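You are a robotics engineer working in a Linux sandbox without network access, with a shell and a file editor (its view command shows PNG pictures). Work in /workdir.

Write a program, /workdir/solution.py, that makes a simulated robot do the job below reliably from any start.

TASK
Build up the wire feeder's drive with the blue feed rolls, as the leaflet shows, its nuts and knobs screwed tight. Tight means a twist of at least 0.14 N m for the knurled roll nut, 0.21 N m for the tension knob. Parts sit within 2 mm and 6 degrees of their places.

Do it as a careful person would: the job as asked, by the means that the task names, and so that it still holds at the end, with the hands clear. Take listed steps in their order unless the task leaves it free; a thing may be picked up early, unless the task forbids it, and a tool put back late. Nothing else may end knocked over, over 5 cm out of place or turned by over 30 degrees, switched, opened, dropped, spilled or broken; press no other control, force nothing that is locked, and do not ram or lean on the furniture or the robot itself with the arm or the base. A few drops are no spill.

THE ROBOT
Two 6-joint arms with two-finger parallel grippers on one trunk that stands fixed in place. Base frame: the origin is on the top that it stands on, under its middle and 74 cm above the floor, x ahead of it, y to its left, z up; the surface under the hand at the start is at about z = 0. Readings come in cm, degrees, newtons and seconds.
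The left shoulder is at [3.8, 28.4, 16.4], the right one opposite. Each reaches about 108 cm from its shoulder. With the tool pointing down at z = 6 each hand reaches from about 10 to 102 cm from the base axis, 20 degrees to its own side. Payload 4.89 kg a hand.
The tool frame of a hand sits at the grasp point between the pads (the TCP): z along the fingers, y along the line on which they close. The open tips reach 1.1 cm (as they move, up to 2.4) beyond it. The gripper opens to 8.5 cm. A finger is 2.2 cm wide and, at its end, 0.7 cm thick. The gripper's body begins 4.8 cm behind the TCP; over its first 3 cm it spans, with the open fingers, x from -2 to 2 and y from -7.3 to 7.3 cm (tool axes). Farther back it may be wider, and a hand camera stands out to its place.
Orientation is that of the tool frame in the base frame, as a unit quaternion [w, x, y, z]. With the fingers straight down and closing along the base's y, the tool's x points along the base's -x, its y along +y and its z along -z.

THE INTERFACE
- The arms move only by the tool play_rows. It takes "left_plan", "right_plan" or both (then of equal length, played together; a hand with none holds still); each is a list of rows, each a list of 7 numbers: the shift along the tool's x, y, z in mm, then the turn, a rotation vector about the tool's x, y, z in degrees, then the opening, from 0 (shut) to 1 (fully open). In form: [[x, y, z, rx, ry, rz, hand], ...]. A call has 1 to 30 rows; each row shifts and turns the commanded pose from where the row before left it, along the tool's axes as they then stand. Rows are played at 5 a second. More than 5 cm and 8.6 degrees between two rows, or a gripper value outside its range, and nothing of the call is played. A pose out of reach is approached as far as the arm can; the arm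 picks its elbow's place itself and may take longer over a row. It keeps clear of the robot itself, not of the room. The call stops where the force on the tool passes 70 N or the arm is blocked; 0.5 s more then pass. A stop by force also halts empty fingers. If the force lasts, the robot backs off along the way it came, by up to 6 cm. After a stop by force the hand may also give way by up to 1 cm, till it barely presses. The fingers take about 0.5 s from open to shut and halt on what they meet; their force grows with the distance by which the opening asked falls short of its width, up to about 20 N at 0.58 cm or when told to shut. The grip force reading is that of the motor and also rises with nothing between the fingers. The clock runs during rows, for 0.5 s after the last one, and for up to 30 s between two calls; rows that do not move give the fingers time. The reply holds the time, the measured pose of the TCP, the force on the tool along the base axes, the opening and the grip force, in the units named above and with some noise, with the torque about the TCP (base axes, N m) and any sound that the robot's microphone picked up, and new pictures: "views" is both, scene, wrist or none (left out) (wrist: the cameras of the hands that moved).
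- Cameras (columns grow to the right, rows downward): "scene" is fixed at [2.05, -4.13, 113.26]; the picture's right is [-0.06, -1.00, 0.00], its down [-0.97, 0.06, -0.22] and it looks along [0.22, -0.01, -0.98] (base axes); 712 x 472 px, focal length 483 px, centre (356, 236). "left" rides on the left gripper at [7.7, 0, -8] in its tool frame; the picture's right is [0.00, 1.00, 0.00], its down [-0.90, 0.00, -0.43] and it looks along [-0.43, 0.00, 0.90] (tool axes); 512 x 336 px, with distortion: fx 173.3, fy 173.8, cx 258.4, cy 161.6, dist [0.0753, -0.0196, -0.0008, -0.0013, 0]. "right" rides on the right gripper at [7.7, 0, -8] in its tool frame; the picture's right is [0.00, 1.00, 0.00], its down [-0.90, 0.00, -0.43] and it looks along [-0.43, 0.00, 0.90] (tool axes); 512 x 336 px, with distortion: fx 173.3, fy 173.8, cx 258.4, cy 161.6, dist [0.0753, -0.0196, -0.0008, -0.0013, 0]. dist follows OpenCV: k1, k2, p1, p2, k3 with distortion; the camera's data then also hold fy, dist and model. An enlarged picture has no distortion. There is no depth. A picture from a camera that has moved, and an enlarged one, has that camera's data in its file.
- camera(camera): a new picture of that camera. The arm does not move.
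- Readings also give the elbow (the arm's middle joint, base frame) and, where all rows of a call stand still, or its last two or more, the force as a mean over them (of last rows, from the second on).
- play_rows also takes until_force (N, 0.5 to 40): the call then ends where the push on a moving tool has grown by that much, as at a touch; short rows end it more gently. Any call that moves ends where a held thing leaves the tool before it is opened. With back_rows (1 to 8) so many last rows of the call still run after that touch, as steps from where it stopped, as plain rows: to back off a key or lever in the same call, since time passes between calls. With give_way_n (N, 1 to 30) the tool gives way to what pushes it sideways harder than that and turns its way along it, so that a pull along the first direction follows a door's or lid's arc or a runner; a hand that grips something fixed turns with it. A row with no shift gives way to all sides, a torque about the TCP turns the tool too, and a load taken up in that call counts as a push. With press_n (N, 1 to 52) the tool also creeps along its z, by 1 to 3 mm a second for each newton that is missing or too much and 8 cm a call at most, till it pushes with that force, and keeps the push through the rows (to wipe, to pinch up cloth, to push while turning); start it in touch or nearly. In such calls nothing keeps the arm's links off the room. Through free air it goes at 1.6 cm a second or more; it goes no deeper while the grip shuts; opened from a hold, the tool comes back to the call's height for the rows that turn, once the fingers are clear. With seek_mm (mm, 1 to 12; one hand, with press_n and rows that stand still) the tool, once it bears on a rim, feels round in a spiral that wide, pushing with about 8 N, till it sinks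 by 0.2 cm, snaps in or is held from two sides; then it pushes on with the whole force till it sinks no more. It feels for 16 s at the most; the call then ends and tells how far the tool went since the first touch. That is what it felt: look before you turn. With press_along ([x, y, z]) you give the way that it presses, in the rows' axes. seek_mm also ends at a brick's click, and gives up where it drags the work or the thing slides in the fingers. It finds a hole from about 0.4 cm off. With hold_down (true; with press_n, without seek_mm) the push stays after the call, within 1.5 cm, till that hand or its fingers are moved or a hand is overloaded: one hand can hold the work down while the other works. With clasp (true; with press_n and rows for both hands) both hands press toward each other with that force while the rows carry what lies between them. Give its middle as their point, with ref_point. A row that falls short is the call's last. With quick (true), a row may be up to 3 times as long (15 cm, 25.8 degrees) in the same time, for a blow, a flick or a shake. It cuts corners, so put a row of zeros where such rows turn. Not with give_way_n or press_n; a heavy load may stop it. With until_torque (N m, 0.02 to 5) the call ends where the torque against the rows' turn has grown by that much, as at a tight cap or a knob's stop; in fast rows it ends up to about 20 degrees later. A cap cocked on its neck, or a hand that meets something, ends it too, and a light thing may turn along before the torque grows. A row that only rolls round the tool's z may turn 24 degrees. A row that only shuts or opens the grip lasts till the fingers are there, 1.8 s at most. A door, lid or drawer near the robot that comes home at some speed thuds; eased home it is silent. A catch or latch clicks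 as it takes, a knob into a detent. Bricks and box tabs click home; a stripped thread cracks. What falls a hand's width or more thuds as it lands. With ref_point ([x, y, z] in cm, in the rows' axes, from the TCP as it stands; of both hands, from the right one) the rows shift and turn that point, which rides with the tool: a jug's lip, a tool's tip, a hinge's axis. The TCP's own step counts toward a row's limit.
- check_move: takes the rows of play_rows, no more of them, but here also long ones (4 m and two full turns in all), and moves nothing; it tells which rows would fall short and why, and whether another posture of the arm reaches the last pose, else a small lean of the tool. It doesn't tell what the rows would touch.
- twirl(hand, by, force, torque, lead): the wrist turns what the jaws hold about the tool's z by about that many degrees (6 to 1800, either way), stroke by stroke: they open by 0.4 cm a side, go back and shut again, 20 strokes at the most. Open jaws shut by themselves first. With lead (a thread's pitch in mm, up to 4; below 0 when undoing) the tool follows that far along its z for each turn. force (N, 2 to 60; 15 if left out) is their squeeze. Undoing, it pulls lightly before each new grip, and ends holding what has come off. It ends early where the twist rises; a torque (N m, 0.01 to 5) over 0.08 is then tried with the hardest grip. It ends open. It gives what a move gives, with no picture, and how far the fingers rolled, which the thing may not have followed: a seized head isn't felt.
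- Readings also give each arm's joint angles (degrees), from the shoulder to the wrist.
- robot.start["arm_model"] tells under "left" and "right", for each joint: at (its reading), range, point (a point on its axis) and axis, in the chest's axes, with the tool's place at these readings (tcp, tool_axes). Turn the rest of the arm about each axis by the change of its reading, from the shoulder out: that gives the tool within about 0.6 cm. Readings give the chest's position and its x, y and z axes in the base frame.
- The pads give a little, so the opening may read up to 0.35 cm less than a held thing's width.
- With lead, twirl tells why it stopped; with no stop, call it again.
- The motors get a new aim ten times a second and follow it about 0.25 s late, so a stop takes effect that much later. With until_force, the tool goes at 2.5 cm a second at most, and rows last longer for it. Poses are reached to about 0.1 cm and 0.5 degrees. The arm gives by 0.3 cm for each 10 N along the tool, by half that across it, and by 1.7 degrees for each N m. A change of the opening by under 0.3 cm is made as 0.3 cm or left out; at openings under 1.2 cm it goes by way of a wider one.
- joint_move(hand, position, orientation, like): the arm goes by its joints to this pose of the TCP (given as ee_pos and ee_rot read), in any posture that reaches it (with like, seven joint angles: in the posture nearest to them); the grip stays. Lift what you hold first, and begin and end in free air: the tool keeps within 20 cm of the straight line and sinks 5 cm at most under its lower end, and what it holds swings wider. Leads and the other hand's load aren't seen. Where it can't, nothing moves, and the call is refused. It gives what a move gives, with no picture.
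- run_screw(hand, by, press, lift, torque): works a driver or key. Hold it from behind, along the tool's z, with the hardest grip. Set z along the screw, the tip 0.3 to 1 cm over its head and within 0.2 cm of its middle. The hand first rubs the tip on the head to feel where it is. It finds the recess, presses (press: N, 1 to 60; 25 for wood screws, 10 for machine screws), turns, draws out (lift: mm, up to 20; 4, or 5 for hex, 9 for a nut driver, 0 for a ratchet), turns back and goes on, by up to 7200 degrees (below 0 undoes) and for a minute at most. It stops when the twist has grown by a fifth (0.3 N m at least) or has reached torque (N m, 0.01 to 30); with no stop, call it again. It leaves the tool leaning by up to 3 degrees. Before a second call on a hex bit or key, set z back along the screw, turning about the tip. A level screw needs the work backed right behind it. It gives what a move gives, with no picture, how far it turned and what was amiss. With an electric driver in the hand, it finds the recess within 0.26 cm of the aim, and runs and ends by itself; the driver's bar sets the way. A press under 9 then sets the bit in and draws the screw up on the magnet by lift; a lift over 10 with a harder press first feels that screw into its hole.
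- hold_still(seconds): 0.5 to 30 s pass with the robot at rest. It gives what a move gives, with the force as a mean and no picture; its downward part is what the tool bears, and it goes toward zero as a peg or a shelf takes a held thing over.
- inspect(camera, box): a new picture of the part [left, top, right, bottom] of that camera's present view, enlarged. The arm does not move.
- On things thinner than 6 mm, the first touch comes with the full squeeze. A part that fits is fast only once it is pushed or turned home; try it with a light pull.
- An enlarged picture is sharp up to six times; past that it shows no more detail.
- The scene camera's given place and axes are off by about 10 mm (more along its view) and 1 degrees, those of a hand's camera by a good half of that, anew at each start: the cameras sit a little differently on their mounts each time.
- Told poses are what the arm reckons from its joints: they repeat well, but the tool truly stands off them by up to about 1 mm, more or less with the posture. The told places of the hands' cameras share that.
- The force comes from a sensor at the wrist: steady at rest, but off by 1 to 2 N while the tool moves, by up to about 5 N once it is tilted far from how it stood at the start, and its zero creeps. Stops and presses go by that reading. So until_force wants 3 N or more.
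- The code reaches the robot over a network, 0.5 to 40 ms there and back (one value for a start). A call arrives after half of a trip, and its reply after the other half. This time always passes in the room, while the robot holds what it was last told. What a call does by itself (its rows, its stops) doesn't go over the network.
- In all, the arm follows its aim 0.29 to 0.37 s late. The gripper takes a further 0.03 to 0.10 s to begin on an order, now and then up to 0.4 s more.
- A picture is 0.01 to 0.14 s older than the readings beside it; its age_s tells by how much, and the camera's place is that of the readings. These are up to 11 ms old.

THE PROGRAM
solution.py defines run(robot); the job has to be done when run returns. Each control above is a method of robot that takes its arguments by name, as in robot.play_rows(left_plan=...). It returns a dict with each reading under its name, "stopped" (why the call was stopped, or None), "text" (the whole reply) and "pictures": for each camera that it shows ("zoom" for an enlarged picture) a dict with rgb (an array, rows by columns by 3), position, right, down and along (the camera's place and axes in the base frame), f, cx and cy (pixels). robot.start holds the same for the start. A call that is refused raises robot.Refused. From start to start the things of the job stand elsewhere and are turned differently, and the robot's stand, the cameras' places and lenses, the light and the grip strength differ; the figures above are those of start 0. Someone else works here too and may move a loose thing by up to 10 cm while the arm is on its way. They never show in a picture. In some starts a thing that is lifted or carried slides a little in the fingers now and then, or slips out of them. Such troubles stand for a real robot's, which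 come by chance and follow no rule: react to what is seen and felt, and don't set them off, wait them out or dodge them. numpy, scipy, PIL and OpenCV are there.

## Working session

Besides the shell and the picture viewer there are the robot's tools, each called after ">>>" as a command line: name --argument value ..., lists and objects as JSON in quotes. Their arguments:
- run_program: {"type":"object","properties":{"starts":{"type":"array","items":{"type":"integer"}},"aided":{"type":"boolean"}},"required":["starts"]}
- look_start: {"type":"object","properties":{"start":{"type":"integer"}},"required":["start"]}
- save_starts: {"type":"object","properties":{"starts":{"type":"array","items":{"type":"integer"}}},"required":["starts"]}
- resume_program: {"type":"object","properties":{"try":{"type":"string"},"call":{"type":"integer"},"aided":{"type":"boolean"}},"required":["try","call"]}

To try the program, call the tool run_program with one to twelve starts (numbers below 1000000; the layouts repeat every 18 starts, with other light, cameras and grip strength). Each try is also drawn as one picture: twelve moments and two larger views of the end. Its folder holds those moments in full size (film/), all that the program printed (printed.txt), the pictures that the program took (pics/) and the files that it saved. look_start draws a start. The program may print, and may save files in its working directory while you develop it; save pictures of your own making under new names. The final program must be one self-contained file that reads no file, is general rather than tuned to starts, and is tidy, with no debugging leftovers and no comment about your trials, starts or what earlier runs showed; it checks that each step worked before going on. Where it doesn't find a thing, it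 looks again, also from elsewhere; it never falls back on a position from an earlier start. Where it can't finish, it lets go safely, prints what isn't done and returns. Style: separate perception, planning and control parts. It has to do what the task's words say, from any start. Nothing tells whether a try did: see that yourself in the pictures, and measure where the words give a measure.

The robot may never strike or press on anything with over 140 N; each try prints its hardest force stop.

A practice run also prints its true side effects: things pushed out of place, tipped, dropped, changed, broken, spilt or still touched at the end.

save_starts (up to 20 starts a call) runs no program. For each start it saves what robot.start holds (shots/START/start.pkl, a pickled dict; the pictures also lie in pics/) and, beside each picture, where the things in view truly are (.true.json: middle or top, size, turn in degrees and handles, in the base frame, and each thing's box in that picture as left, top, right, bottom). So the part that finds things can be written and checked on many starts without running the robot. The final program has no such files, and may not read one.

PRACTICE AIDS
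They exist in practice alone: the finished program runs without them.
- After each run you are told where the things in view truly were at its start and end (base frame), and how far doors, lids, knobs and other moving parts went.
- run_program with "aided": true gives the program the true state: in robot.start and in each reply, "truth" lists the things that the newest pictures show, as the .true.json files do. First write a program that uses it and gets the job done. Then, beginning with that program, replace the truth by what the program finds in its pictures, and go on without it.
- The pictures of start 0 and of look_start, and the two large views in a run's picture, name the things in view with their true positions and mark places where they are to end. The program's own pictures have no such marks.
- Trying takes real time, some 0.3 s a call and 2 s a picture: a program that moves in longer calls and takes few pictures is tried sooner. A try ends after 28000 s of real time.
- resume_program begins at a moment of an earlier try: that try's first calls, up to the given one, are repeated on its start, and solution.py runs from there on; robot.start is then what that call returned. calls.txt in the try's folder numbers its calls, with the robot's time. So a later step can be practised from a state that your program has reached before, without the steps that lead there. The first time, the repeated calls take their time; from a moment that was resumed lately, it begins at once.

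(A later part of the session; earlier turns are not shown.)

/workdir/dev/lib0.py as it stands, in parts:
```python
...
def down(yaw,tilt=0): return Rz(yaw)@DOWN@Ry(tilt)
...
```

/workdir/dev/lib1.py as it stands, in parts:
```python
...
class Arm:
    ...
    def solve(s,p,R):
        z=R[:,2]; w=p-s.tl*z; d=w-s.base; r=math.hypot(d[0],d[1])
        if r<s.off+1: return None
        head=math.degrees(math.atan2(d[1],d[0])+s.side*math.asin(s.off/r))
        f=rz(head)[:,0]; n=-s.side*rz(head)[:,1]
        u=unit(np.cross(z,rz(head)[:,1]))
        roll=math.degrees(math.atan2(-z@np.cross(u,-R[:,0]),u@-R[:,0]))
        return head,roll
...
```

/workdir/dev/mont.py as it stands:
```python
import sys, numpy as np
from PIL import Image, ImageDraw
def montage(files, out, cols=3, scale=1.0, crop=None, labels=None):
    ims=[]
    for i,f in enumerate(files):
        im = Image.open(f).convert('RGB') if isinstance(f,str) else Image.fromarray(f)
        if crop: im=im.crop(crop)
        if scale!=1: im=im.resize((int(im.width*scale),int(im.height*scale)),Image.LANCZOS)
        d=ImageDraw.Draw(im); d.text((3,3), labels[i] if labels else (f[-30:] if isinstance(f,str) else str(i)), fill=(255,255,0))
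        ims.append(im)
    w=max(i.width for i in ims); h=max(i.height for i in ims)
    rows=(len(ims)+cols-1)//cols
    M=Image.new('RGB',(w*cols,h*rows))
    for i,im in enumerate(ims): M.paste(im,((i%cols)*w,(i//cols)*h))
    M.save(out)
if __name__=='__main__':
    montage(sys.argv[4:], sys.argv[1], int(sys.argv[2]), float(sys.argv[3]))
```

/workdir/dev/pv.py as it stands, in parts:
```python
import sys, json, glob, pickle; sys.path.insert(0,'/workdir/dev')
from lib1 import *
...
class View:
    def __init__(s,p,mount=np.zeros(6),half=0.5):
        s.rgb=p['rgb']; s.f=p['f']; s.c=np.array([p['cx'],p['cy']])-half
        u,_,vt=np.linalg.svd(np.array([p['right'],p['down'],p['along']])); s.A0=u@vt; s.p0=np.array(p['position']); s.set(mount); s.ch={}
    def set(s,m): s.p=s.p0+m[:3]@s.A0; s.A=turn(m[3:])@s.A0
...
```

View /workdir/out/a.png

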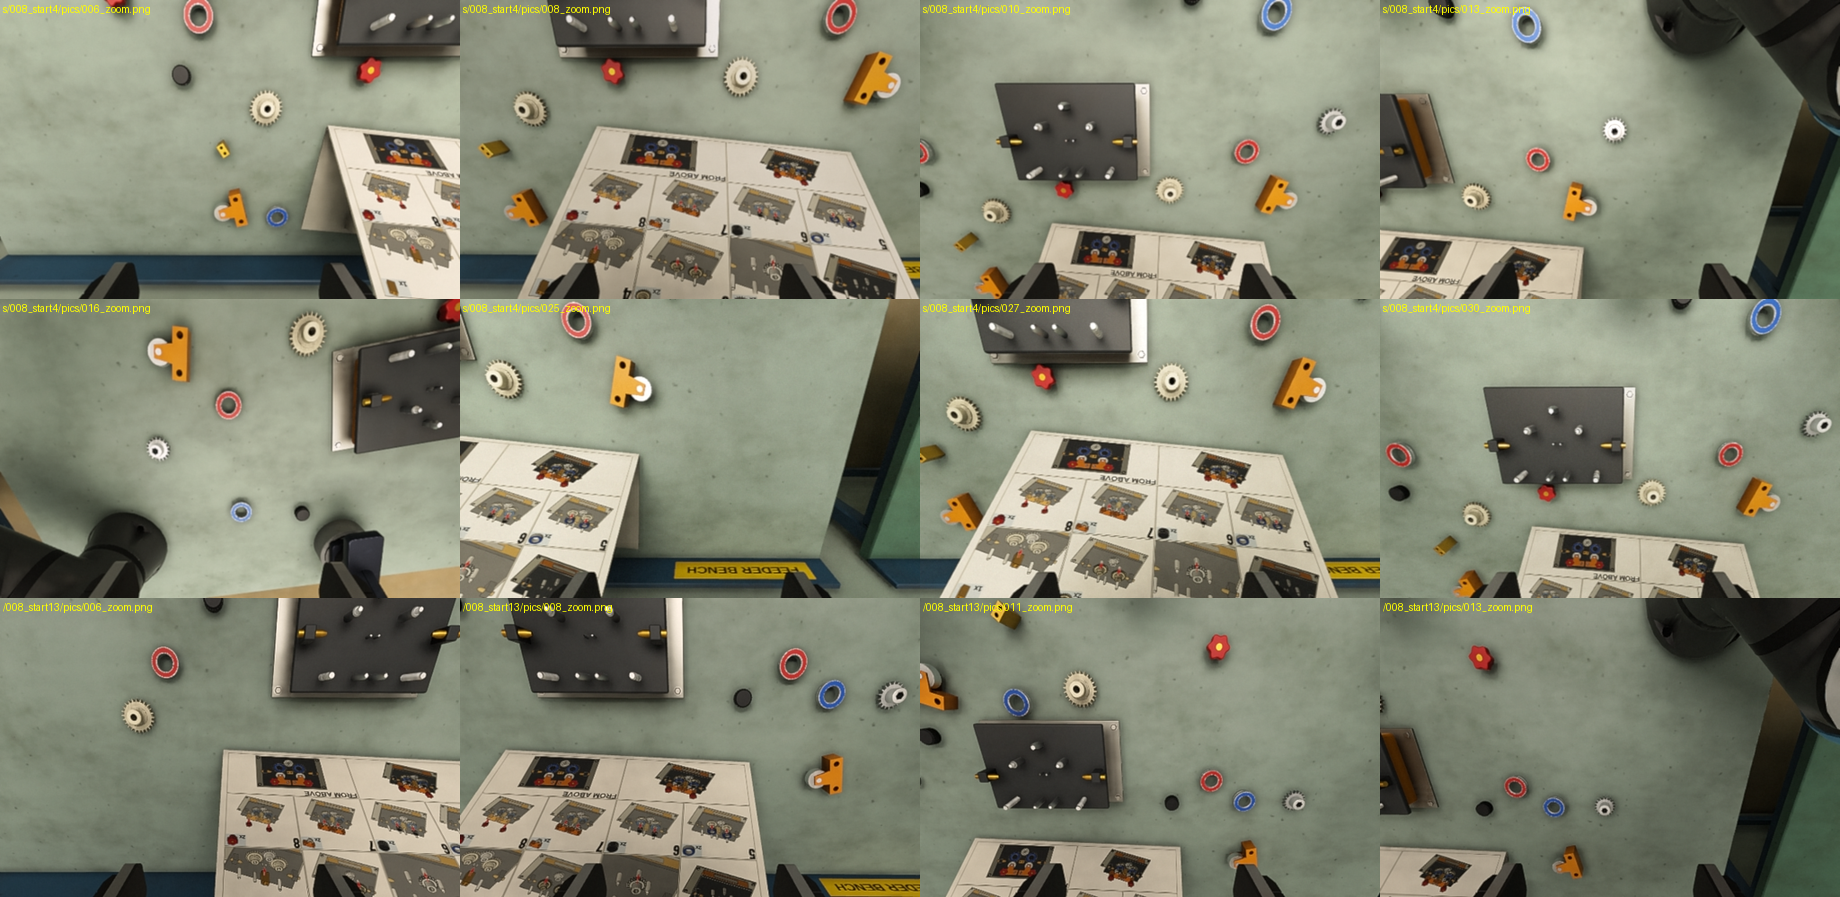

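```bash
cd /workdir; cat > src/a_geometry.py <<'EOF'
"""Builds up the wire feeder's drive with the blue feed rolls, in the order of its leaflet.

Lengths are in cm, angles in degrees, forces in N, torques in N m. A pose is a 4 x 4 matrix.
The sections are: geometry, models, perception, planning, control, and the job itself.
"""
import itertools
import math
from dataclasses import dataclass, field

import cv2
import numpy as np
from scipy.spatial.transform import Rotation

# ======================================================================================
# Geometry
# ======================================================================================

UP = np.array([0.0, 0.0, 1.0])


def unit(vector):
    return vector / np.linalg.norm(vector, axis=-1, keepdims=True)


def wrap(angle, period=360.0):
    return (angle + period / 2) % period - period / 2


def shift(x=0.0, y=0.0, z=0.0):
    pose = np.eye(4)
    pose[:3, 3] = x, y, z
    return pose


def turn(x=0.0, y=0.0, z=0.0):
    """The pose that turns by a rotation vector."""
    pose = np.eye(4)
    pose[:3, :3] = cv2.Rodrigues(np.radians([float(x), float(y), float(z)]))[0]
    return pose


def twist(steps):
    """The pose for three shifts and a rotation vector."""
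    return shift(*steps[:3]) @ turn(*steps[3:])


def untwist(pose):
    return np.r_[pose[:3, 3], Rotation.from_matrix(pose[:3, :3]).as_rotvec(degrees=True)]


def inverse(pose):
    back = np.eye(4)
    back[:3, :3] = pose[:3, :3].T
    back[:3, 3] = -pose[:3, 3] @ pose[:3, :3]
    return back


def apply(pose, points):
    return np.asarray(points) @ pose[:3, :3].T + pose[:3, 3]


def placed(pose, position):
    """The same orientation at another position."""
    return shift(*(position - pose[:3, 3])) @ pose


def raised(pose, height):
    return shift(z=height) @ pose


def yaw_of(pose):
    return math.degrees(math.atan2(-pose[0, 1], pose[1, 1]))


def tilt_of(pose):
    """The angle between a pose's z axis and straight up."""
    return math.degrees(math.acos(np.clip(pose[2, 2], -1, 1)))


def hanging(x, y, z, yaw=0.0):
    """The pose of a tool that points straight down."""
    return shift(x, y, z) @ turn(z=yaw) @ turn(y=180)


def span(a, b):
    """The distance between two points as seen from above."""
    return math.hypot(a[0] - b[0], a[1] - b[1])


def grid(*axes):
    return np.stack(np.meshgrid(*axes, indexing="ij"), -1).reshape(-1, len(axes))


def around(reach, step):
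    count = round(reach / step)
    return np.arange(-count, count + 1) * step


def circle(radius, x=0.0, y=0.0, corners=32):
    angles = np.arange(corners) * 2 * np.pi / corners
    return np.c_[x + radius * np.cos(angles), y + radius * np.sin(angles)]


def rectangle(x0, x1, y0, y1):
    return np.array([[x0, y0], [x1, y0], [x1, y1], [x0, y1]], float)


def level(outline, z):
    return np.c_[outline, np.full(len(outline), float(z))]


def loop(corners):
    """The segments of a closed line."""
    return np.stack([corners, np.roll(corners, -1, 0)], 1)


def sample(segments, pitch):
    """Points along segments, and the direction at each."""
    points, directions = [], []
    for start, end in segments:
        count = max(1, round(np.linalg.norm(end - start) / pitch))
        points.append(start + np.outer((np.arange(count) + 0.5) / count, end - start))
        directions.append(np.tile(unit(end - start), (count, 1)))
    return np.vstack(points), np.vstack(directions)


class Prism:
    """A convex outline, drawn counter-clockwise, raised from one height to another."""

    def __init__(self, outline, low, high, drawn=True):
        self.outline, self.low, self.high, self.drawn = np.array(outline, float), low, high, drawn
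        self.corners = np.vstack([level(self.outline, low), level(self.outline, high)])
        self.middle = self.corners.mean(0)
        self.size = np.linalg.norm(self.corners - self.middle, axis=1).max()
        self.round = len(self.outline) > 8
        sides = self.outline[:: max(1, len(self.outline) // 16)]
        outward = unit(np.roll(sides, -1, 0) - sides) @ [[0, -1], [1, 0]]
        self.normals = np.vstack([level(outward, 0), UP, -UP])
        self.offsets = np.r_[np.sum(outward * sides, 1), high, -low]

    def distance(self, points):
        """A lower bound for the distance from the surface; negative inside."""
        gaps = points @ self.normals.T - self.offsets
        side, end = gaps[:, :-2].max(1), gaps[:, -2:].max(1)
        return np.where((side > 0) & (end > 0), np.hypot(side, end), np.maximum(side, end))

    def hides(self, points, eye):
        """Whether the line from each point to the eye passes through the prism."""
        room = self.offsets - 0.025 - points @ self.normals.T
        rate = (eye - points) @ self.normals.T + 1e-9
        crossing = room / rate
        enters = np.where(rate < 0, crossing, 0).max(1)
        return enters < np.where(rate > 0, crossing, 1).min(1)

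    def sides(self, eye):
        """The two lines along which a round prism turns away from the eye."""
        across = np.cross(UP, eye - self.middle)[:2] + 1e-9
        radius = np.linalg.norm(self.outline[0] - self.middle[:2])
        feet = self.middle[:2] + np.outer([-radius, radius], unit(across))
        return np.stack([level(feet, self.low), level(feet, self.high)], 1)


def disc(radius, low, high, x=0.0, y=0.0, drawn=True):
    return Prism(circle(radius, x, y, 32 if radius > 0.6 else 16), low, high, drawn)


def box(x0, x1, y0, y1, low, high, drawn=True):
    return Prism(rectangle(x0, x1, y0, y1), low, high, drawn)


class Solid:
    """A body made of prisms. Marks are further lines that show on it; bulk is what it fills
    beyond its prisms, as between teeth."""

    def __init__(self, prisms, marks=(), bulk=(), pitch=0.2):
        self.prisms, self.body, self.pitch = prisms, prisms + list(bulk), pitch
        corners = np.vstack([prism.corners for prism in self.body])
        self.middle = (corners.min(0) + corners.max(0)) / 2
        self.size = np.linalg.norm(corners - self.middle, axis=1).max()
        self.corners = corners
        lines = [sample(mark, pitch) for mark in marks]
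        lines += [line for prism in prisms if prism.drawn for line in self._creases(prism)]
        self.points = np.vstack([np.zeros((0, 3))] + [line[0] for line in lines])
        self.directions = np.vstack([np.zeros((0, 3))] + [line[1] for line in lines])

    def _creases(self, prism):
        """The edges of a prism, without the stretches where it merges with another."""
        top, bottom = level(prism.outline, prism.high), level(prism.outline, prism.low)
        edges = [(loop(top), -0.05), (loop(bottom), 0.05)]
        if not prism.round:
            edges.append((np.stack([bottom, top], 1), 0.0))
        for segments, inward in edges:
            points, directions = sample(segments, self.pitch)
            free = np.ones(len(points), bool)
            for other in self.prisms:
                if other is not prism:
                    free &= other.distance(points + inward * UP) > -0.01
            yield points[free], directions[free]

    def edges(self, eye):
        """The edge points, with their directions, that show from an eye in the body's frame."""
        lines = [(self.points, self.directions)]
        lines += [sample(p.sides(eye), self.pitch) for p in self.prisms if p.round and p.drawn]
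        points, directions = (np.vstack(half) for half in zip(*lines))
        shown = ~self.hides(points, eye)
        return points[shown], directions[shown]

    def hides(self, points, eye):
        return np.any([prism.hides(points, eye) for prism in self.prisms], 0)

    def skin(self, pitch):
        """Points spread over the surface."""
        points = [self.corners]
        for prism in self.body:
            rim = np.vstack([prism.outline[:: 1 + prism.round],
                             sample(loop(prism.outline), pitch)[0][:: 1 + 99 * prism.round]])
            count = 2 + int((prism.high - prism.low) / pitch)
            points += [level(rim, z) for z in np.linspace(prism.low, prism.high, count)]
            for share in np.arange(0, 1, pitch / np.ptp(prism.outline, axis=0).min() * 2):
                inner = prism.middle[:2] + share * (rim - prism.middle[:2])
                points += [level(inner, prism.low), level(inner, prism.high)]
        points = np.vstack(points)
        return points[np.unique(np.round(points / pitch * 2), axis=0, return_index=True)[1]]


@dataclass(eq=False)
class Thing:
    """A solid at a pose in the base frame."""
    solid: Solid
    pose: np.ndarray
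    kind: object = None

    @property
    def middle(self):
        return apply(self.pose, self.solid.middle)

    def hides(self, points, eye):
        back = inverse(self.pose)
        return self.solid.hides(apply(back, points), apply(back, eye))

    def clearance(self, points, radii=0.0, most=2.0):
        """The least gap between this thing and balls at the points, told up to a limit."""
        points, radii = apply(inverse(self.pose), points), np.broadcast_to(radii, len(points))
        near = np.linalg.norm(points - self.solid.middle, axis=1) - radii < self.solid.size + most
        if near.any():
            points, radii = points[near], radii[near]
            for prism in self.solid.body:
                near = np.linalg.norm(points - prism.middle, axis=1) - radii < prism.size + most
                if near.any():
                    most = min(most, (prism.distance(points[near]) - radii[near]).min())
        return most
EOF
cat > src/b_models.py <<'EOF'


# ======================================================================================
# Models: the parts, the feeder's base, the leaflet and the gripper
# ======================================================================================

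def ring(radius, z, x=0.0, y=0.0):
    return loop(level(circle(radius, x, y, 32 if radius > 0.6 else 16 if radius > 0.25 else 10), z))


def teeth(count, root, tip, low, high):
    flanks = np.array([[[root + 0.06, -0.11, low + 0.15], [tip, -0.02, low + 0.15]],
                       [[root + 0.06, 0.11, low + 0.15], [tip, 0.02, low + 0.15]],
                       [[root + 0.06, -0.08, high - 0.08], [tip, -0.01, high - 0.08]],
                       [[root + 0.06, 0.08, high - 0.08], [tip, 0.01, high - 0.08]]])
    return np.vstack([apply(turn(z=360 / count * i), flanks) for i in range(count)])


def lobes(z):
    angles = np.radians(np.arange(0, 360, 7.5))
    radii = 1.435 + 0.165 * np.cos(6 * angles)
    return loop(level(np.c_[radii * np.cos(angles), radii * np.sin(angles)], z))


def hexagon(radius, z, x=0.0, yaw=0.0):
    return loop(apply(shift(x) @ turn(z=yaw), level(circle(radius, corners=6), z)))


@dataclass
class Site:
    """Where a part can be gripped: the point between the pads, the way they close (in the part's
    frame), the part's width there, and how far the fingertips reach past that point."""
    point: tuple
    closing: list
    width: float
    depth: float


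def radial(step):
    return [turn(z=angle)[:3, 1] for angle in range(0, 360, step)]


def both_ways(*axis):
    return [np.array(axis, float), -np.array(axis, float)]


@dataclass
class Thread:
    """A part that is screwed on: its pitch, its way down, and the torques it needs and gets."""
    pitch: float
    travel: float
    needed: float
    aimed: float


@dataclass(eq=False)
class Kind:
    """A sort of part. Its frame sits in the middle of its foot, z up as it is fitted."""
    name: str
    colour: str
    solid: Solid
    period: float                       # turn after which it looks the same; 0 if round
    sites: list = field(default_factory=list)        # the first `fitting` ones serve to fit it
    rests: list = field(default_factory=list)        # other ways to lie, nearest to upright first
    fitting: int = 1
    reversible: bool = False
    thread: Thread = None

    def __post_init__(self):
        self.skin = self.solid.skin(0.4)
        self.height = self.solid.corners[:, 2].max()

    def resting(self, orientation, x, y, floor=0.0):
        """The pose with the middle over (x, y) and the lowest point on a floor."""
        lowest = apply(orientation, self.solid.corners - self.solid.middle)[:, 2].min()
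        return shift(x, y, floor - lowest) @ orientation @ shift(*-self.solid.middle)


ROLL = Solid([disc(1.95, 0.08, 1.32)],
             [ring(radius, z) for radius in (1.258, 1.846) for z in (0, 1.4)],
             [disc(1.85, 0, 1.4)])

PINION = Kind(
    "drive pinion", "pale",
    Solid([disc(1.55, 0, 0.8), disc(1.0, 0.8, 2.37)],
          [hexagon(0.6, 2.4, yaw=30), hexagon(0.68, 0, yaw=30), teeth(18, 1.55, 2.0, 0, 0.8)],
          [disc(2.0, 0, 0.8)]),
    60, [Site((0, 0, 1.7), radial(15), 2.0, 0.7), Site((0, 0, 0.4), radial(20), 4.0, 0.6)],
    [turn(y=122), turn(y=180)])

GEAR = Kind(
    "carrier gear", "pale",
    Solid([disc(2.13, 0, 0.8), disc(1.48, 0.8, 1.2), disc(1.14, 1.2, 2.62)],
          [ring(0.52, 2.62), ring(0.6, 0), teeth(24, 2.13, 2.6, 0, 0.8)], [disc(2.6, 0, 0.8)]),
    15, [Site((0, 0, 2.0), radial(15), 2.28, 0.62), Site((0, 0, 0.4), radial(15), 5.2, 0.6)],
    [turn(y=129), turn(y=180)])

GUIDE = Kind(
    "brass wire guide", "yellow",
    Solid([box(-1, 1, -0.6, 0.6, 0, 4)],
          [ring(0.26, z, x) for x in (-0.5, 0.5) for z in (0, 4)]
          + [apply(shift(x, 0, 1.9) @ turn(y=90), ring(0.12, 0)) for x in (-1, 1)], pitch=0.12),
    180, [Site((0, 0, 2.9), both_ways(0, 1, 0), 1.2, 1.1), Site((0, 0, 2), both_ways(0, 1, 0), 1.2, 0.7),
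          Site((0, 0, 2), both_ways(1, 0, 0), 2.0, 0.5)],
    [turn(x=90), turn(y=90), turn(x=180)])

BLUE_ROLL = Kind("blue feed roll", "blue", ROLL, 0, [Site((0, 0, 0.7), radial(15), 3.9, 0.48)],
                 [turn(y=90)], reversible=True)

RED_ROLL = Kind("red feed roll", "red", ROLL, 0, reversible=True)

NUT = Kind(
    "knurled roll nut", "dark",
    Solid([disc(1.29, 0.03, 1.55), disc(1.09, 1.55, 1.7)], [ring(0.37, 0)], pitch=0.15),
    0, [Site((0, 0, 0.85), radial(15), 2.6, 0.58)], [turn(y=90), turn(y=180)],
    thread=Thread(0.11, 0.66, 0.14, 0.2))

ARM = Kind(
    "pressure arm", "yellow",
    Solid([box(-3.1, 3.1, -1, 1, 0, 3), box(-0.68, 0.68, -3.45, -0.9, 0, 1.15),
           Prism([[-0.8, -3.45], [0.8, -3.45], [1.216, -0.9], [-1.216, -0.9]], 2.68, 3),
           disc(1.57, 1.25, 2.6, 0, -2.85)],
          [ring(0.45, z, x) for x in (-2.2, 2.2) for z in (0, 3)] + [ring(0.4, 3.02, 0, -2.85)],
          pitch=0.25),
    360, [Site((x, 0, 1.8), both_ways(0, 1, 0), 2.0, 1.0) for x in (-2.65, 2.65)]
    + [Site((0, 0, 1.5), both_ways(1, 0, 0), 6.2, 0.8), Site((0, 0, 1.5), both_ways(0, 0, 1), 3.0, 0.8)],
    [turn(x=-90), turn(y=90), turn(y=-90), turn(x=180)], fitting=2)

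KNOB = Kind(
    "tension knob", "red",
    Solid([disc(0.88, 0, 1.22), disc(1.27, 1.22, 2.45, drawn=False)],
          [lobes(1.26), lobes(2.41), ring(0.4, 2.47), ring(0.42, 0)], [disc(1.43, 1.22, 2.47)]),
    60, [Site((0, 0, 1.85), radial(60), 2.87, 0.95), Site((0, 0, 1.85), radial(30), 3.2, 0.6),
         Site((0, 0, 0.6), radial(30), 1.76, 0.4)],
    [turn(y=110), turn(y=180)], thread=Thread(0.125, 0.74, 0.21, 0.29))

KINDS = [PINION, GEAR, GUIDE, BLUE_ROLL, RED_ROLL, NUT, ARM, KNOB]

# The base's frame lies on the bench, midway between the gear posts; the arms' pins are towards +x.
DECK = 5.0
DECK_OUTLINE = rectangle(-5.35, 8.3, -9.5, 9.5)
SHAFT, POSTS, DOWELS = (-2.466, 0.0), [(0.0, 3.4), (0.0, -3.4)], [(2.0, 0.5), (2.0, -0.5)]
PIVOTS, STUDS = [(6.5, 1.2), (6.5, -1.2)], [(6.5, 5.6), (6.5, -5.6)]
PIN_TIPS = np.array([(*SHAFT, 7.6, 0.28)] + [(*at, 8.45, 0.2) for at in POSTS]
                    + [(*at, 6.11, 0.1) for at in DOWELS] + [(*at, 8.52, 0.2) for at in PIVOTS]
                    + [(*at, 8.82, 0.25) for at in STUDS])
BASE = Solid([box(-6.2, 9.2, -11.7, 11.7, 0, 0.8), box(-4.6, 7.6, -8.6, 8.6, 0, 4.5),
              Prism(DECK_OUTLINE, 4.4, DECK), disc(0.55, DECK, 7.6, *SHAFT)]
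             + [disc(0.5, DECK, 7.7, *at) for at in POSTS] + [disc(0.3, 7.7, 8.45, *at) for at in POSTS]
             + [disc(0.24, DECK, 6.11, *at) for at in DOWELS]
             + [disc(0.4, DECK, 8.52, *at) for at in PIVOTS]
             + [disc(0.4, DECK, 8.82, *at) for at in STUDS]
             + [box(1.2, 2.8, y - 0.8, y + 0.8, DECK, 7.7) for y in (-8.5, 8.5)]
             + [box(1.6, 2.4, y - 1.8, y + 1.8, 6.5, 7.3) for y in (-8, 8)])
SHAFT_END = Solid([], [hexagon(0.3, 7.6), hexagon(0.55, 7.15), hexagon(0.55, DECK)],
                  [disc(0.55, DECK, 7.6)], pitch=0.06)

# The leaflet is a tent; its frame lies under the ridge, which runs along y.
TENT_DEPTH, TENT_WIDTH, TENT_HEIGHT = 9.65, 21.0, 26.5
TENT = Solid([Prism([[-TENT_DEPTH, 0], [TENT_DEPTH, 0], [0, TENT_HEIGHT]], -TENT_WIDTH, TENT_WIDTH)],
             pitch=5)
TENT_UPRIGHT = turn(x=90)

FULL_GAP = 8.52


def fingertip(gap):
    """How far the fingertips reach past the TCP at an opening."""
    return 1.1 + 5.715 * (math.sqrt(1 - (gap / 11.43 - 0.0854) ** 2) - 0.7536)


@functools.lru_cache(maxsize=None)
def fingers(gap):
    """Pads, links and knuckles in the tool's frame."""
    tip, half = fingertip(gap), gap / 2
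    layers = [(1.1, 0.0, 0.7, 3.75, 0.0), (0.7, 0.6, 1.3, 4.0, 0.65), (1.4, 0.1, 2.0, 5.0, 3.75),
              (1.9, 0.1, 3.1, 9.0, 5.0)]
    return Solid([box(-x, x, *sorted((side * (half + inner), side * (half + outer))),
                      tip - far, tip - near, drawn=False)
                  for x, inner, outer, far, near in layers for side in (-1, 1)])


@functools.lru_cache(maxsize=None)
def gripper_balls(gap):
    """Points and radii that cover the gripper and its camera, in the tool's frame."""
    prisms = fingers(gap).prisms
    skin = np.vstack([Solid(prisms[:4]).skin(0.5), Solid(prisms[4:]).skin(1.5)])
    balls = [(0, y, -7, 2.3) for y in (-2.5, 0, 2.5)] + [(0, 0, z, 4.2) for z in (-11, -14, -17, -20)]
    balls += [(7.9, 0, -8.8, 2.5), (5.2, 0, -10.5, 1.8), (-4.8, 0, -10.5, 2.3)]
    balls = np.vstack([level(skin, 0), balls])
    return balls[:, :3], balls[:, 3]
EOF
sed -i 's/^import itertools/import functools\nimport itertools/' src/a_geometry.py
sed -i 's/return np.any(\[prism.hides(points, eye) for prism in self.prisms\], 0)/hidden = np.zeros(len(points), bool)\n        for prism in self.prisms:\n            hidden |= prism.hides(points, eye)\n        return hidden/' src/a_geometry.py
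cat > src/c_perception.py <<'EOF'


# ======================================================================================
# Perception
# ======================================================================================

CAMERA_PLACE = np.array([7.7, 0.0, -8.0])
CAMERA_AXES = np.array([[0, 1, 0], [-0.9025, 0, -0.4305], [-0.4305, 0, 0.9025]])
FRAME, FOCAL, CENTRE = np.array([512, 336]), 173.5, np.array([258.4, 161.6])


class Camera:
    """What is learnt about a hand camera: how it sits on its mount, and the bench's tint in it."""

    def __init__(self):
        self.mount = np.eye(4)
        self.tint = None


class View:
    """An enlarged, hence undistorted, picture of a hand camera."""

    def __init__(self, picture, camera, blockers=()):
        self.rgb, self.camera, self.blockers = picture["rgb"], camera, list(blockers)
        self.focal, self.centre = picture["f"], np.array([picture["cx"], picture["cy"]]) - 0.5
        left, _, right = np.linalg.svd(np.c_[picture["right"], picture["down"], picture["along"]])
        self.told = shift(*picture["position"])
        self.told[:3, :3] = left @ right
        self.size = np.array(self.rgb.shape[1::-1])

    @property
    def pose(self):
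        return self.told @ self.camera.mount

    @property
    def eye(self):
        return self.pose[:3, 3]

    def project(self, points):
        local = apply(inverse(self.pose), points)
        return self.centre + self.focal * local[..., :2] / np.maximum(local[..., 2:], 0.1)

    def on_level(self, pixels, z):
        """Where the rays through pixels meet a height."""
        rays = level((np.reshape(pixels, (-1, 2)) - self.centre) / self.focal, 1) @ self.pose[:3, :3].T
        return self.eye + rays * (z - self.eye[2]) / np.minimum(rays[:, 2:], -1e-3)

    def scale(self, point):
        """Pixels per cm at a point."""
        return self.focal / max(apply(inverse(self.pose), point)[2], 0.1)

    def shows(self, pixels, margin=2):
        return np.all((pixels >= margin) & (pixels < self.size - margin), -1)

    def read(self, image, pixels):
        """An image's values between its pixels; zero outside it."""
        flat = np.float32(pixels).reshape(-1, pixels.shape[-2], 2)
        values = [cv2.remap(image, flat[i:i + 30000], None, cv2.INTER_LINEAR)
                  for i in range(0, len(flat), 30000)]
        return np.concatenate(values).reshape(pixels.shape[:-1] + image.shape[2:])

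    @functools.cached_property
    def smooth(self):
        return cv2.GaussianBlur(np.float32(self.rgb), (0, 0), 1.0) + 1

    @functools.cached_property
    def light(self):
        return self.smooth.mean(2)

    @functools.cached_property
    def chroma(self):
        return np.log(self.smooth[..., [0, 2]] / self.smooth[..., [1]])

    @functools.cached_property
    def slopes(self):
        """The edges' energy, and their direction as a vector of twice the angle."""
        image = np.sqrt(self.smooth + 8)
        dx, dy = (cv2.Sobel(image, cv2.CV_32F, *order) for order in ((1, 0), (0, 1)))
        energy = np.sum(dx * dx + dy * dy, 2)
        doubled = np.dstack([np.sum(dx * dx - dy * dy, 2), np.sum(2 * dx * dy, 2)])
        return energy, doubled

    @functools.cached_property
    def ridges(self):
        """Edge directions at a strength that peaks on an edge and hardly depends on its contrast."""
        energy, doubled = self.slopes
        floor = 5 * np.percentile(energy, 35) + 0.5
        return doubled / (0.6 * cv2.GaussianBlur(energy, (0, 0), 2.5) + 0.6 * energy + floor)[..., None]

    def wide_ridges(self, blur):
        cache = self.__dict__.setdefault("blurred", {})
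        blur = round(blur * 2) / 2
        if blur not in cache:
            gain = math.sqrt(1 + (blur / 1.5) ** 2)
            cache[blur] = cv2.GaussianBlur(self.ridges, (0, 0), blur) * gain if blur else self.ridges
        return cache[blur]

    @functools.cached_property
    def colours(self):
        """Masks of the colours that tell things apart, judged against the bench."""
        red, blue = np.moveaxis(self.chroma - self.camera.tint, 2, 0)
        bench = (np.hypot(red, blue) < 0.055) & (self.light > 35)
        weight = np.float32(bench[::4, ::4])
        total = cv2.GaussianBlur(weight * self.light[::4, ::4], (0, 0), 8) + 1e-3 * np.median(self.light)
        usual = total / (cv2.GaussianBlur(weight, (0, 0), 8) + 1e-3)
        ratio = self.light / cv2.resize(usual, tuple(map(int, self.size)))
        masks = {"blue": (blue > 0.25) & (blue - red > 0.3), "red": (red > 0.5) & (blue > -0.3),
                 "yellow": (blue < -0.4) & (red > 0.1)}
        plain = ~(masks["blue"] | masks["red"] | masks["yellow"])
        masks["dark"] = plain & (ratio < 0.56)
        masks["pale"] = plain & (ratio > 0.8) & ((np.hypot(red, blue) > 0.075) | (ratio > 1.25))
        masks["bench"] = bench & (ratio > 0.56)
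        return masks

    def cover(self, things, grow=0):
        """The mask of what things hide."""
        mask = np.zeros(self.rgb.shape[:2], np.uint8)
        for thing in things:
            for prism in thing.solid.body:
                pixels = np.clip(self.project(apply(thing.pose, prism.corners)), -2e4, 2e4)
                cv2.fillConvexPoly(mask, cv2.convexHull(np.int32(np.round(pixels))), 1)
        return cv2.dilate(mask, np.ones((2 * grow + 1,) * 2, np.uint8)) > 0

    def edges(self, solid, pose, blockers=()):
        """A solid's visible edge points in its own frame, and their normals in the picture."""
        points, directions = solid.edges(apply(inverse(pose), self.eye))
        world = apply(pose, points)
        pixels = self.project(world)
        along = self.project(apply(pose, points + 0.01 * directions)) - pixels
        length = np.linalg.norm(along, axis=1) / (0.01 * self.scale(pose[:3, 3]))
        shown = self.shows(pixels) & (length > 0.3)
        for thing in (*self.blockers, *blockers):
            shown &= ~thing.hides(world, self.eye)
        return points[shown], unit(along[shown]) @ [[0, 1], [-1, 0]]


def bench_tint(views):
    """The commonest colour, which is the bench's."""
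    chroma = np.vstack([v.chroma[::4, ::4][(v.light[::4, ::4] > 50) & (v.rgb[::4, ::4].max(2) < 245)]
                        for v in views])
    tint = np.median(chroma, 0)
    for reach in (0.1, 0.06, 0.04, 0.04):
        tint = np.median(chroma[np.linalg.norm(chroma - tint, axis=1) < reach], 0)
    return tint


def doubled(normals):
    return np.c_[normals[:, 0] ** 2 - normals[:, 1] ** 2, 2 * normals[:, 0] * normals[:, 1]]


def agreement(views, solid, pose, shifts=np.zeros((1, 3)), slack=0.0, blockers=(), most=10000):
    """How well a solid's edges match the pictures, for a pose moved by each of the shifts."""
    total, count = np.zeros(len(shifts)), 0
    for view in views:
        points, normals = view.edges(solid, pose, blockers)
        if len(points):
            keep = np.unique(np.linspace(0, len(points) - 1, min(most, len(points))).astype(int))
            pixels = view.project(apply(pose, points[keep]) + shifts[:, None])
            found = view.read(view.wide_ridges(slack * view.scale(pose[:3, 3])), pixels)
            total += np.einsum("spk,pk->s", found, doubled(normals[keep])) * len(points) / len(keep)
            count += len(points)
    return total / (count + 10)


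def nearest_edges(view, pixels, normals, reach):
    """How far along each normal the best edge lies, and how good it is."""
    steps = around(reach + 1, 0.5)
    line = pixels[:, None] + steps[:, None] * normals[:, None]
    strength = np.einsum("psk,pk->ps", view.read(view.slopes[1], line), doubled(normals))
    strength = np.sqrt(np.maximum(strength, 0))
    peaks = (strength[:, 1:-1] >= strength[:, :-2]) & (strength[:, 1:-1] > strength[:, 2:])
    merit = peaks * np.sqrt(strength[:, 1:-1]) * np.exp(-0.5 * (steps[1:-1] / reach) ** 2)
    best, rows = merit.argmax(1) + 1, np.arange(len(pixels))
    before, peak, after = (strength[rows, best + k] for k in (-1, 0, 1))
    offset = steps[best] + 0.25 * (after - before) / (2 * peak - before - after + 1e-6)
    quality = np.sum(view.read(view.ridges, line[rows, best][None])[0] * doubled(normals), 1)
    return np.clip(offset, -reach, reach), np.clip(quality, 0, 1) * (merit.max(1) > 0)


def refine(views, solid, pose, moves, reach=0.15, blockers=()):
    """Moves a solid's edges onto those in the pictures. Each row of `moves` is a way in which it
    may move: a shift and a turn about its middle, in base axes, of about the size expected."""
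    moves = np.array(moves, float)

    def moved(start, amounts):
        middle = apply(start, solid.middle)
        return shift(*middle) @ twist(amounts @ moves) @ shift(*-middle) @ start

    for share in (1.0, 0.7, 0.45, 0.3, 0.3):
        slopes, offsets, weights = [], [], []
        nudged = [moved(pose, 0.01 * step) for step in np.eye(len(moves))]
        for view in views:
            points, normals = view.edges(solid, pose, blockers)
            if len(points) > 5:
                pixels = view.project(apply(pose, points))
                pixel_reach = max(2.0, share * reach * view.scale(pose[:3, 3]))
                offset, quality = nearest_edges(view, pixels, normals, pixel_reach)
                slopes.append(np.stack([np.sum((view.project(apply(other, points)) - pixels) * normals, 1)
                                        for other in nudged], 1) / 0.01 / pixel_reach)
                offsets.append(offset / pixel_reach)
                weights.append(quality)
        if not slopes:
            break
        slope, offset, weight = np.vstack(slopes), np.concatenate(offsets), np.concatenate(weights)
        amounts = np.zeros(len(moves))
        for _ in range(4):
            robust = slope.T * weight / (1 + ((offset - slope @ amounts) / 0.35) ** 2)
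            amounts = np.linalg.solve(robust @ slope + 0.3 * np.eye(len(moves)), robust @ offset)
        pose = moved(pose, amounts)
    return pose


FREE = np.diag([0.3, 0.3, 0.3, 8, 8, 8])
FLAT = FREE[[0, 1, 5]]
UPRIGHT = FREE[[0, 1, 2, 5]]
EOF
cat > dev/cat.py <<'EOF'
import glob,json,pickle,time,sys
sys.path.insert(0,'/workdir/dev')
exec('\n'.join(open(f).read() for f in sorted(glob.glob('/workdir/src/[a-z]_*.py'))))
from mont import montage
from PIL import Image
np.set_printoptions(precision=2, suppress=True, linewidth=200)
def load(f):
    d=json.load(open(f[:-4]+'.json')); d['rgb']=np.array(Image.open(f).convert('RGB')); return d
def overlay(v,items,k=1,blockers=()):
    im=cv2.resize(v.rgb,None,fx=k,fy=k,interpolation=cv2.INTER_CUBIC)
    for s,T in items:
        P,N=v.edges(s,T,blockers)
        for u in v.project(apply(T,P)): 
            x,y=np.round((u+.5)*k-.5).astype(int); im[y:y+1+(k>1),x:x+1+(k>1)]=(255,0,255)
    return im
EOF
cat > dev/t1.py <<'EOF'
from cat import *
cal,X=pickle.load(open('out/cal_left0.pkl','rb'))
LOG=pickle.load(open('runs/005_start0/log.pkl','rb')); L4=pickle.load(open('runs/004_start0/log.pkl','rb'))
print({x['tag'] for x in LOG},{x['tag'] for x in L4})
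cam=Camera(); cam.mount=shift(*(CAMERA_AXES@cal[:3]))@turn(*-np.degrees(cal[3:]))
ims=[]
for K,c,yaw in((PINION,(44.5,15.1),15),(GEAR,(20.3,5.6),46),(BLUE_ROLL,(52,28.6),0),(NUT,(25.3,19.9),0),(ARM,(33.78,31.47),11),(KNOB,(16.1,23.3),2),(GUIDE,(30.9,-32.5),-113)):
    V=[View(x['pic'],cam) for x in LOG if x['tag']==K.name] or [View(x['pic'],cam) for x in L4 if x['tag']==K.name]
    if not V: continue
    T=shift(*c,0)@turn(z=yaw); t=time.time()
    S=grid(around(.8,.1),around(.8,.1),around(.2,.1)); a=agreement(V,K.solid,T,S,.04,most=150); T=shift(*S[a.argmax()])@T; t1=time.time()
    T=refine(V,K.solid,T,UPRIGHT); print(K.name,len(V),T[:3,3],'%.1f'%yaw_of(T),a.max().round(2),[agreement([v],K.solid,T).round(2)[0] for v in V],'%.2f %.2f'%(t1-t,time.time()-t1),untwist(refine(V,K.solid,T,FREE))[3:5])
    ims+=[overlay(v,[(K.solid,T)])[:,70:440] for v in V[:3]]
V=[View(x['pic'],cam) for x in LOG if x['tag']=='plate']
T=shift(28.997,-10.066,-.12)@turn(z=.17)
montage(ims,'out/a.png',6,.9); montage([overlay(V[i],[(BASE,T)],2) for i in(1,5,6,8)],'out/b.png',2,.9)
EOF
python3 dev/t1.py
```

```text
{'gripper', 'blue feed roll', 'carrier gear', 'pressure arm', 'plate', 'mast', 'knurled roll nut', 'drive pinion'} {'blue feed roll', 'carrier gear', 'pressure arm', 'guide', 'plate', 'knurled roll nut', 'tension knob', 'drive pinion'}
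drive pinion 3 [44.5  15.07 -0.1 ] 14.9 0.56 [np.float64(0.39), np.float64(0.7), np.float64(0.43)] 0.10 0.02 [-0.66 -1.65]
carrier gear 3 [20.26  5.54 -0.13] 45.9 0.44 [np.float64(0.4), np.float64(0.49), np.float64(0.32)] 0.08 0.02 [-0.5  -0.76]
blue feed roll 3 [51.99 28.59 -0.09] 4.7 0.94 [np.float64(0.85), np.float64(0.66), np.float64(0.83)] 0.08 0.01 [ 0.09 -0.01]
knurled roll nut 3 [25.32 19.79 -0.1 ] -3.9 0.73 [np.float64(0.44), np.float64(0.82), np.float64(0.65)] 0.07 0.02 [0.09 0.33]
pressure arm 3 [33.8  31.48 -0.14] 11.5 0.81 [np.float64(0.77), np.float64(0.82), np.float64(0.65)] 0.08 0.02 [ 0.53 -0.09]
tension knob 2 [16.17 23.22 -0.34] 1.8 0.84 [np.float64(0.61), np.float64(0.83)] 0.04 0.01 [ 0.08 -0.07]
```

```bash
cd /workdir; ls; ls src dev
```

```text
dev
out
pics
runs
shots
solution.py
src
start0
dev:
ba1.py
ba2.py
cat.py
cls.py
dim.py
dim2.py
e1.py
e2.py
e3.py
e4.py
e5.py
e6.py
e7.py
lib0.py
lib1.py
lib2.py
mont.py
pv.py
t1.py
truth.py

src:
a_geometry.py
b_models.py
c_perception.py
```

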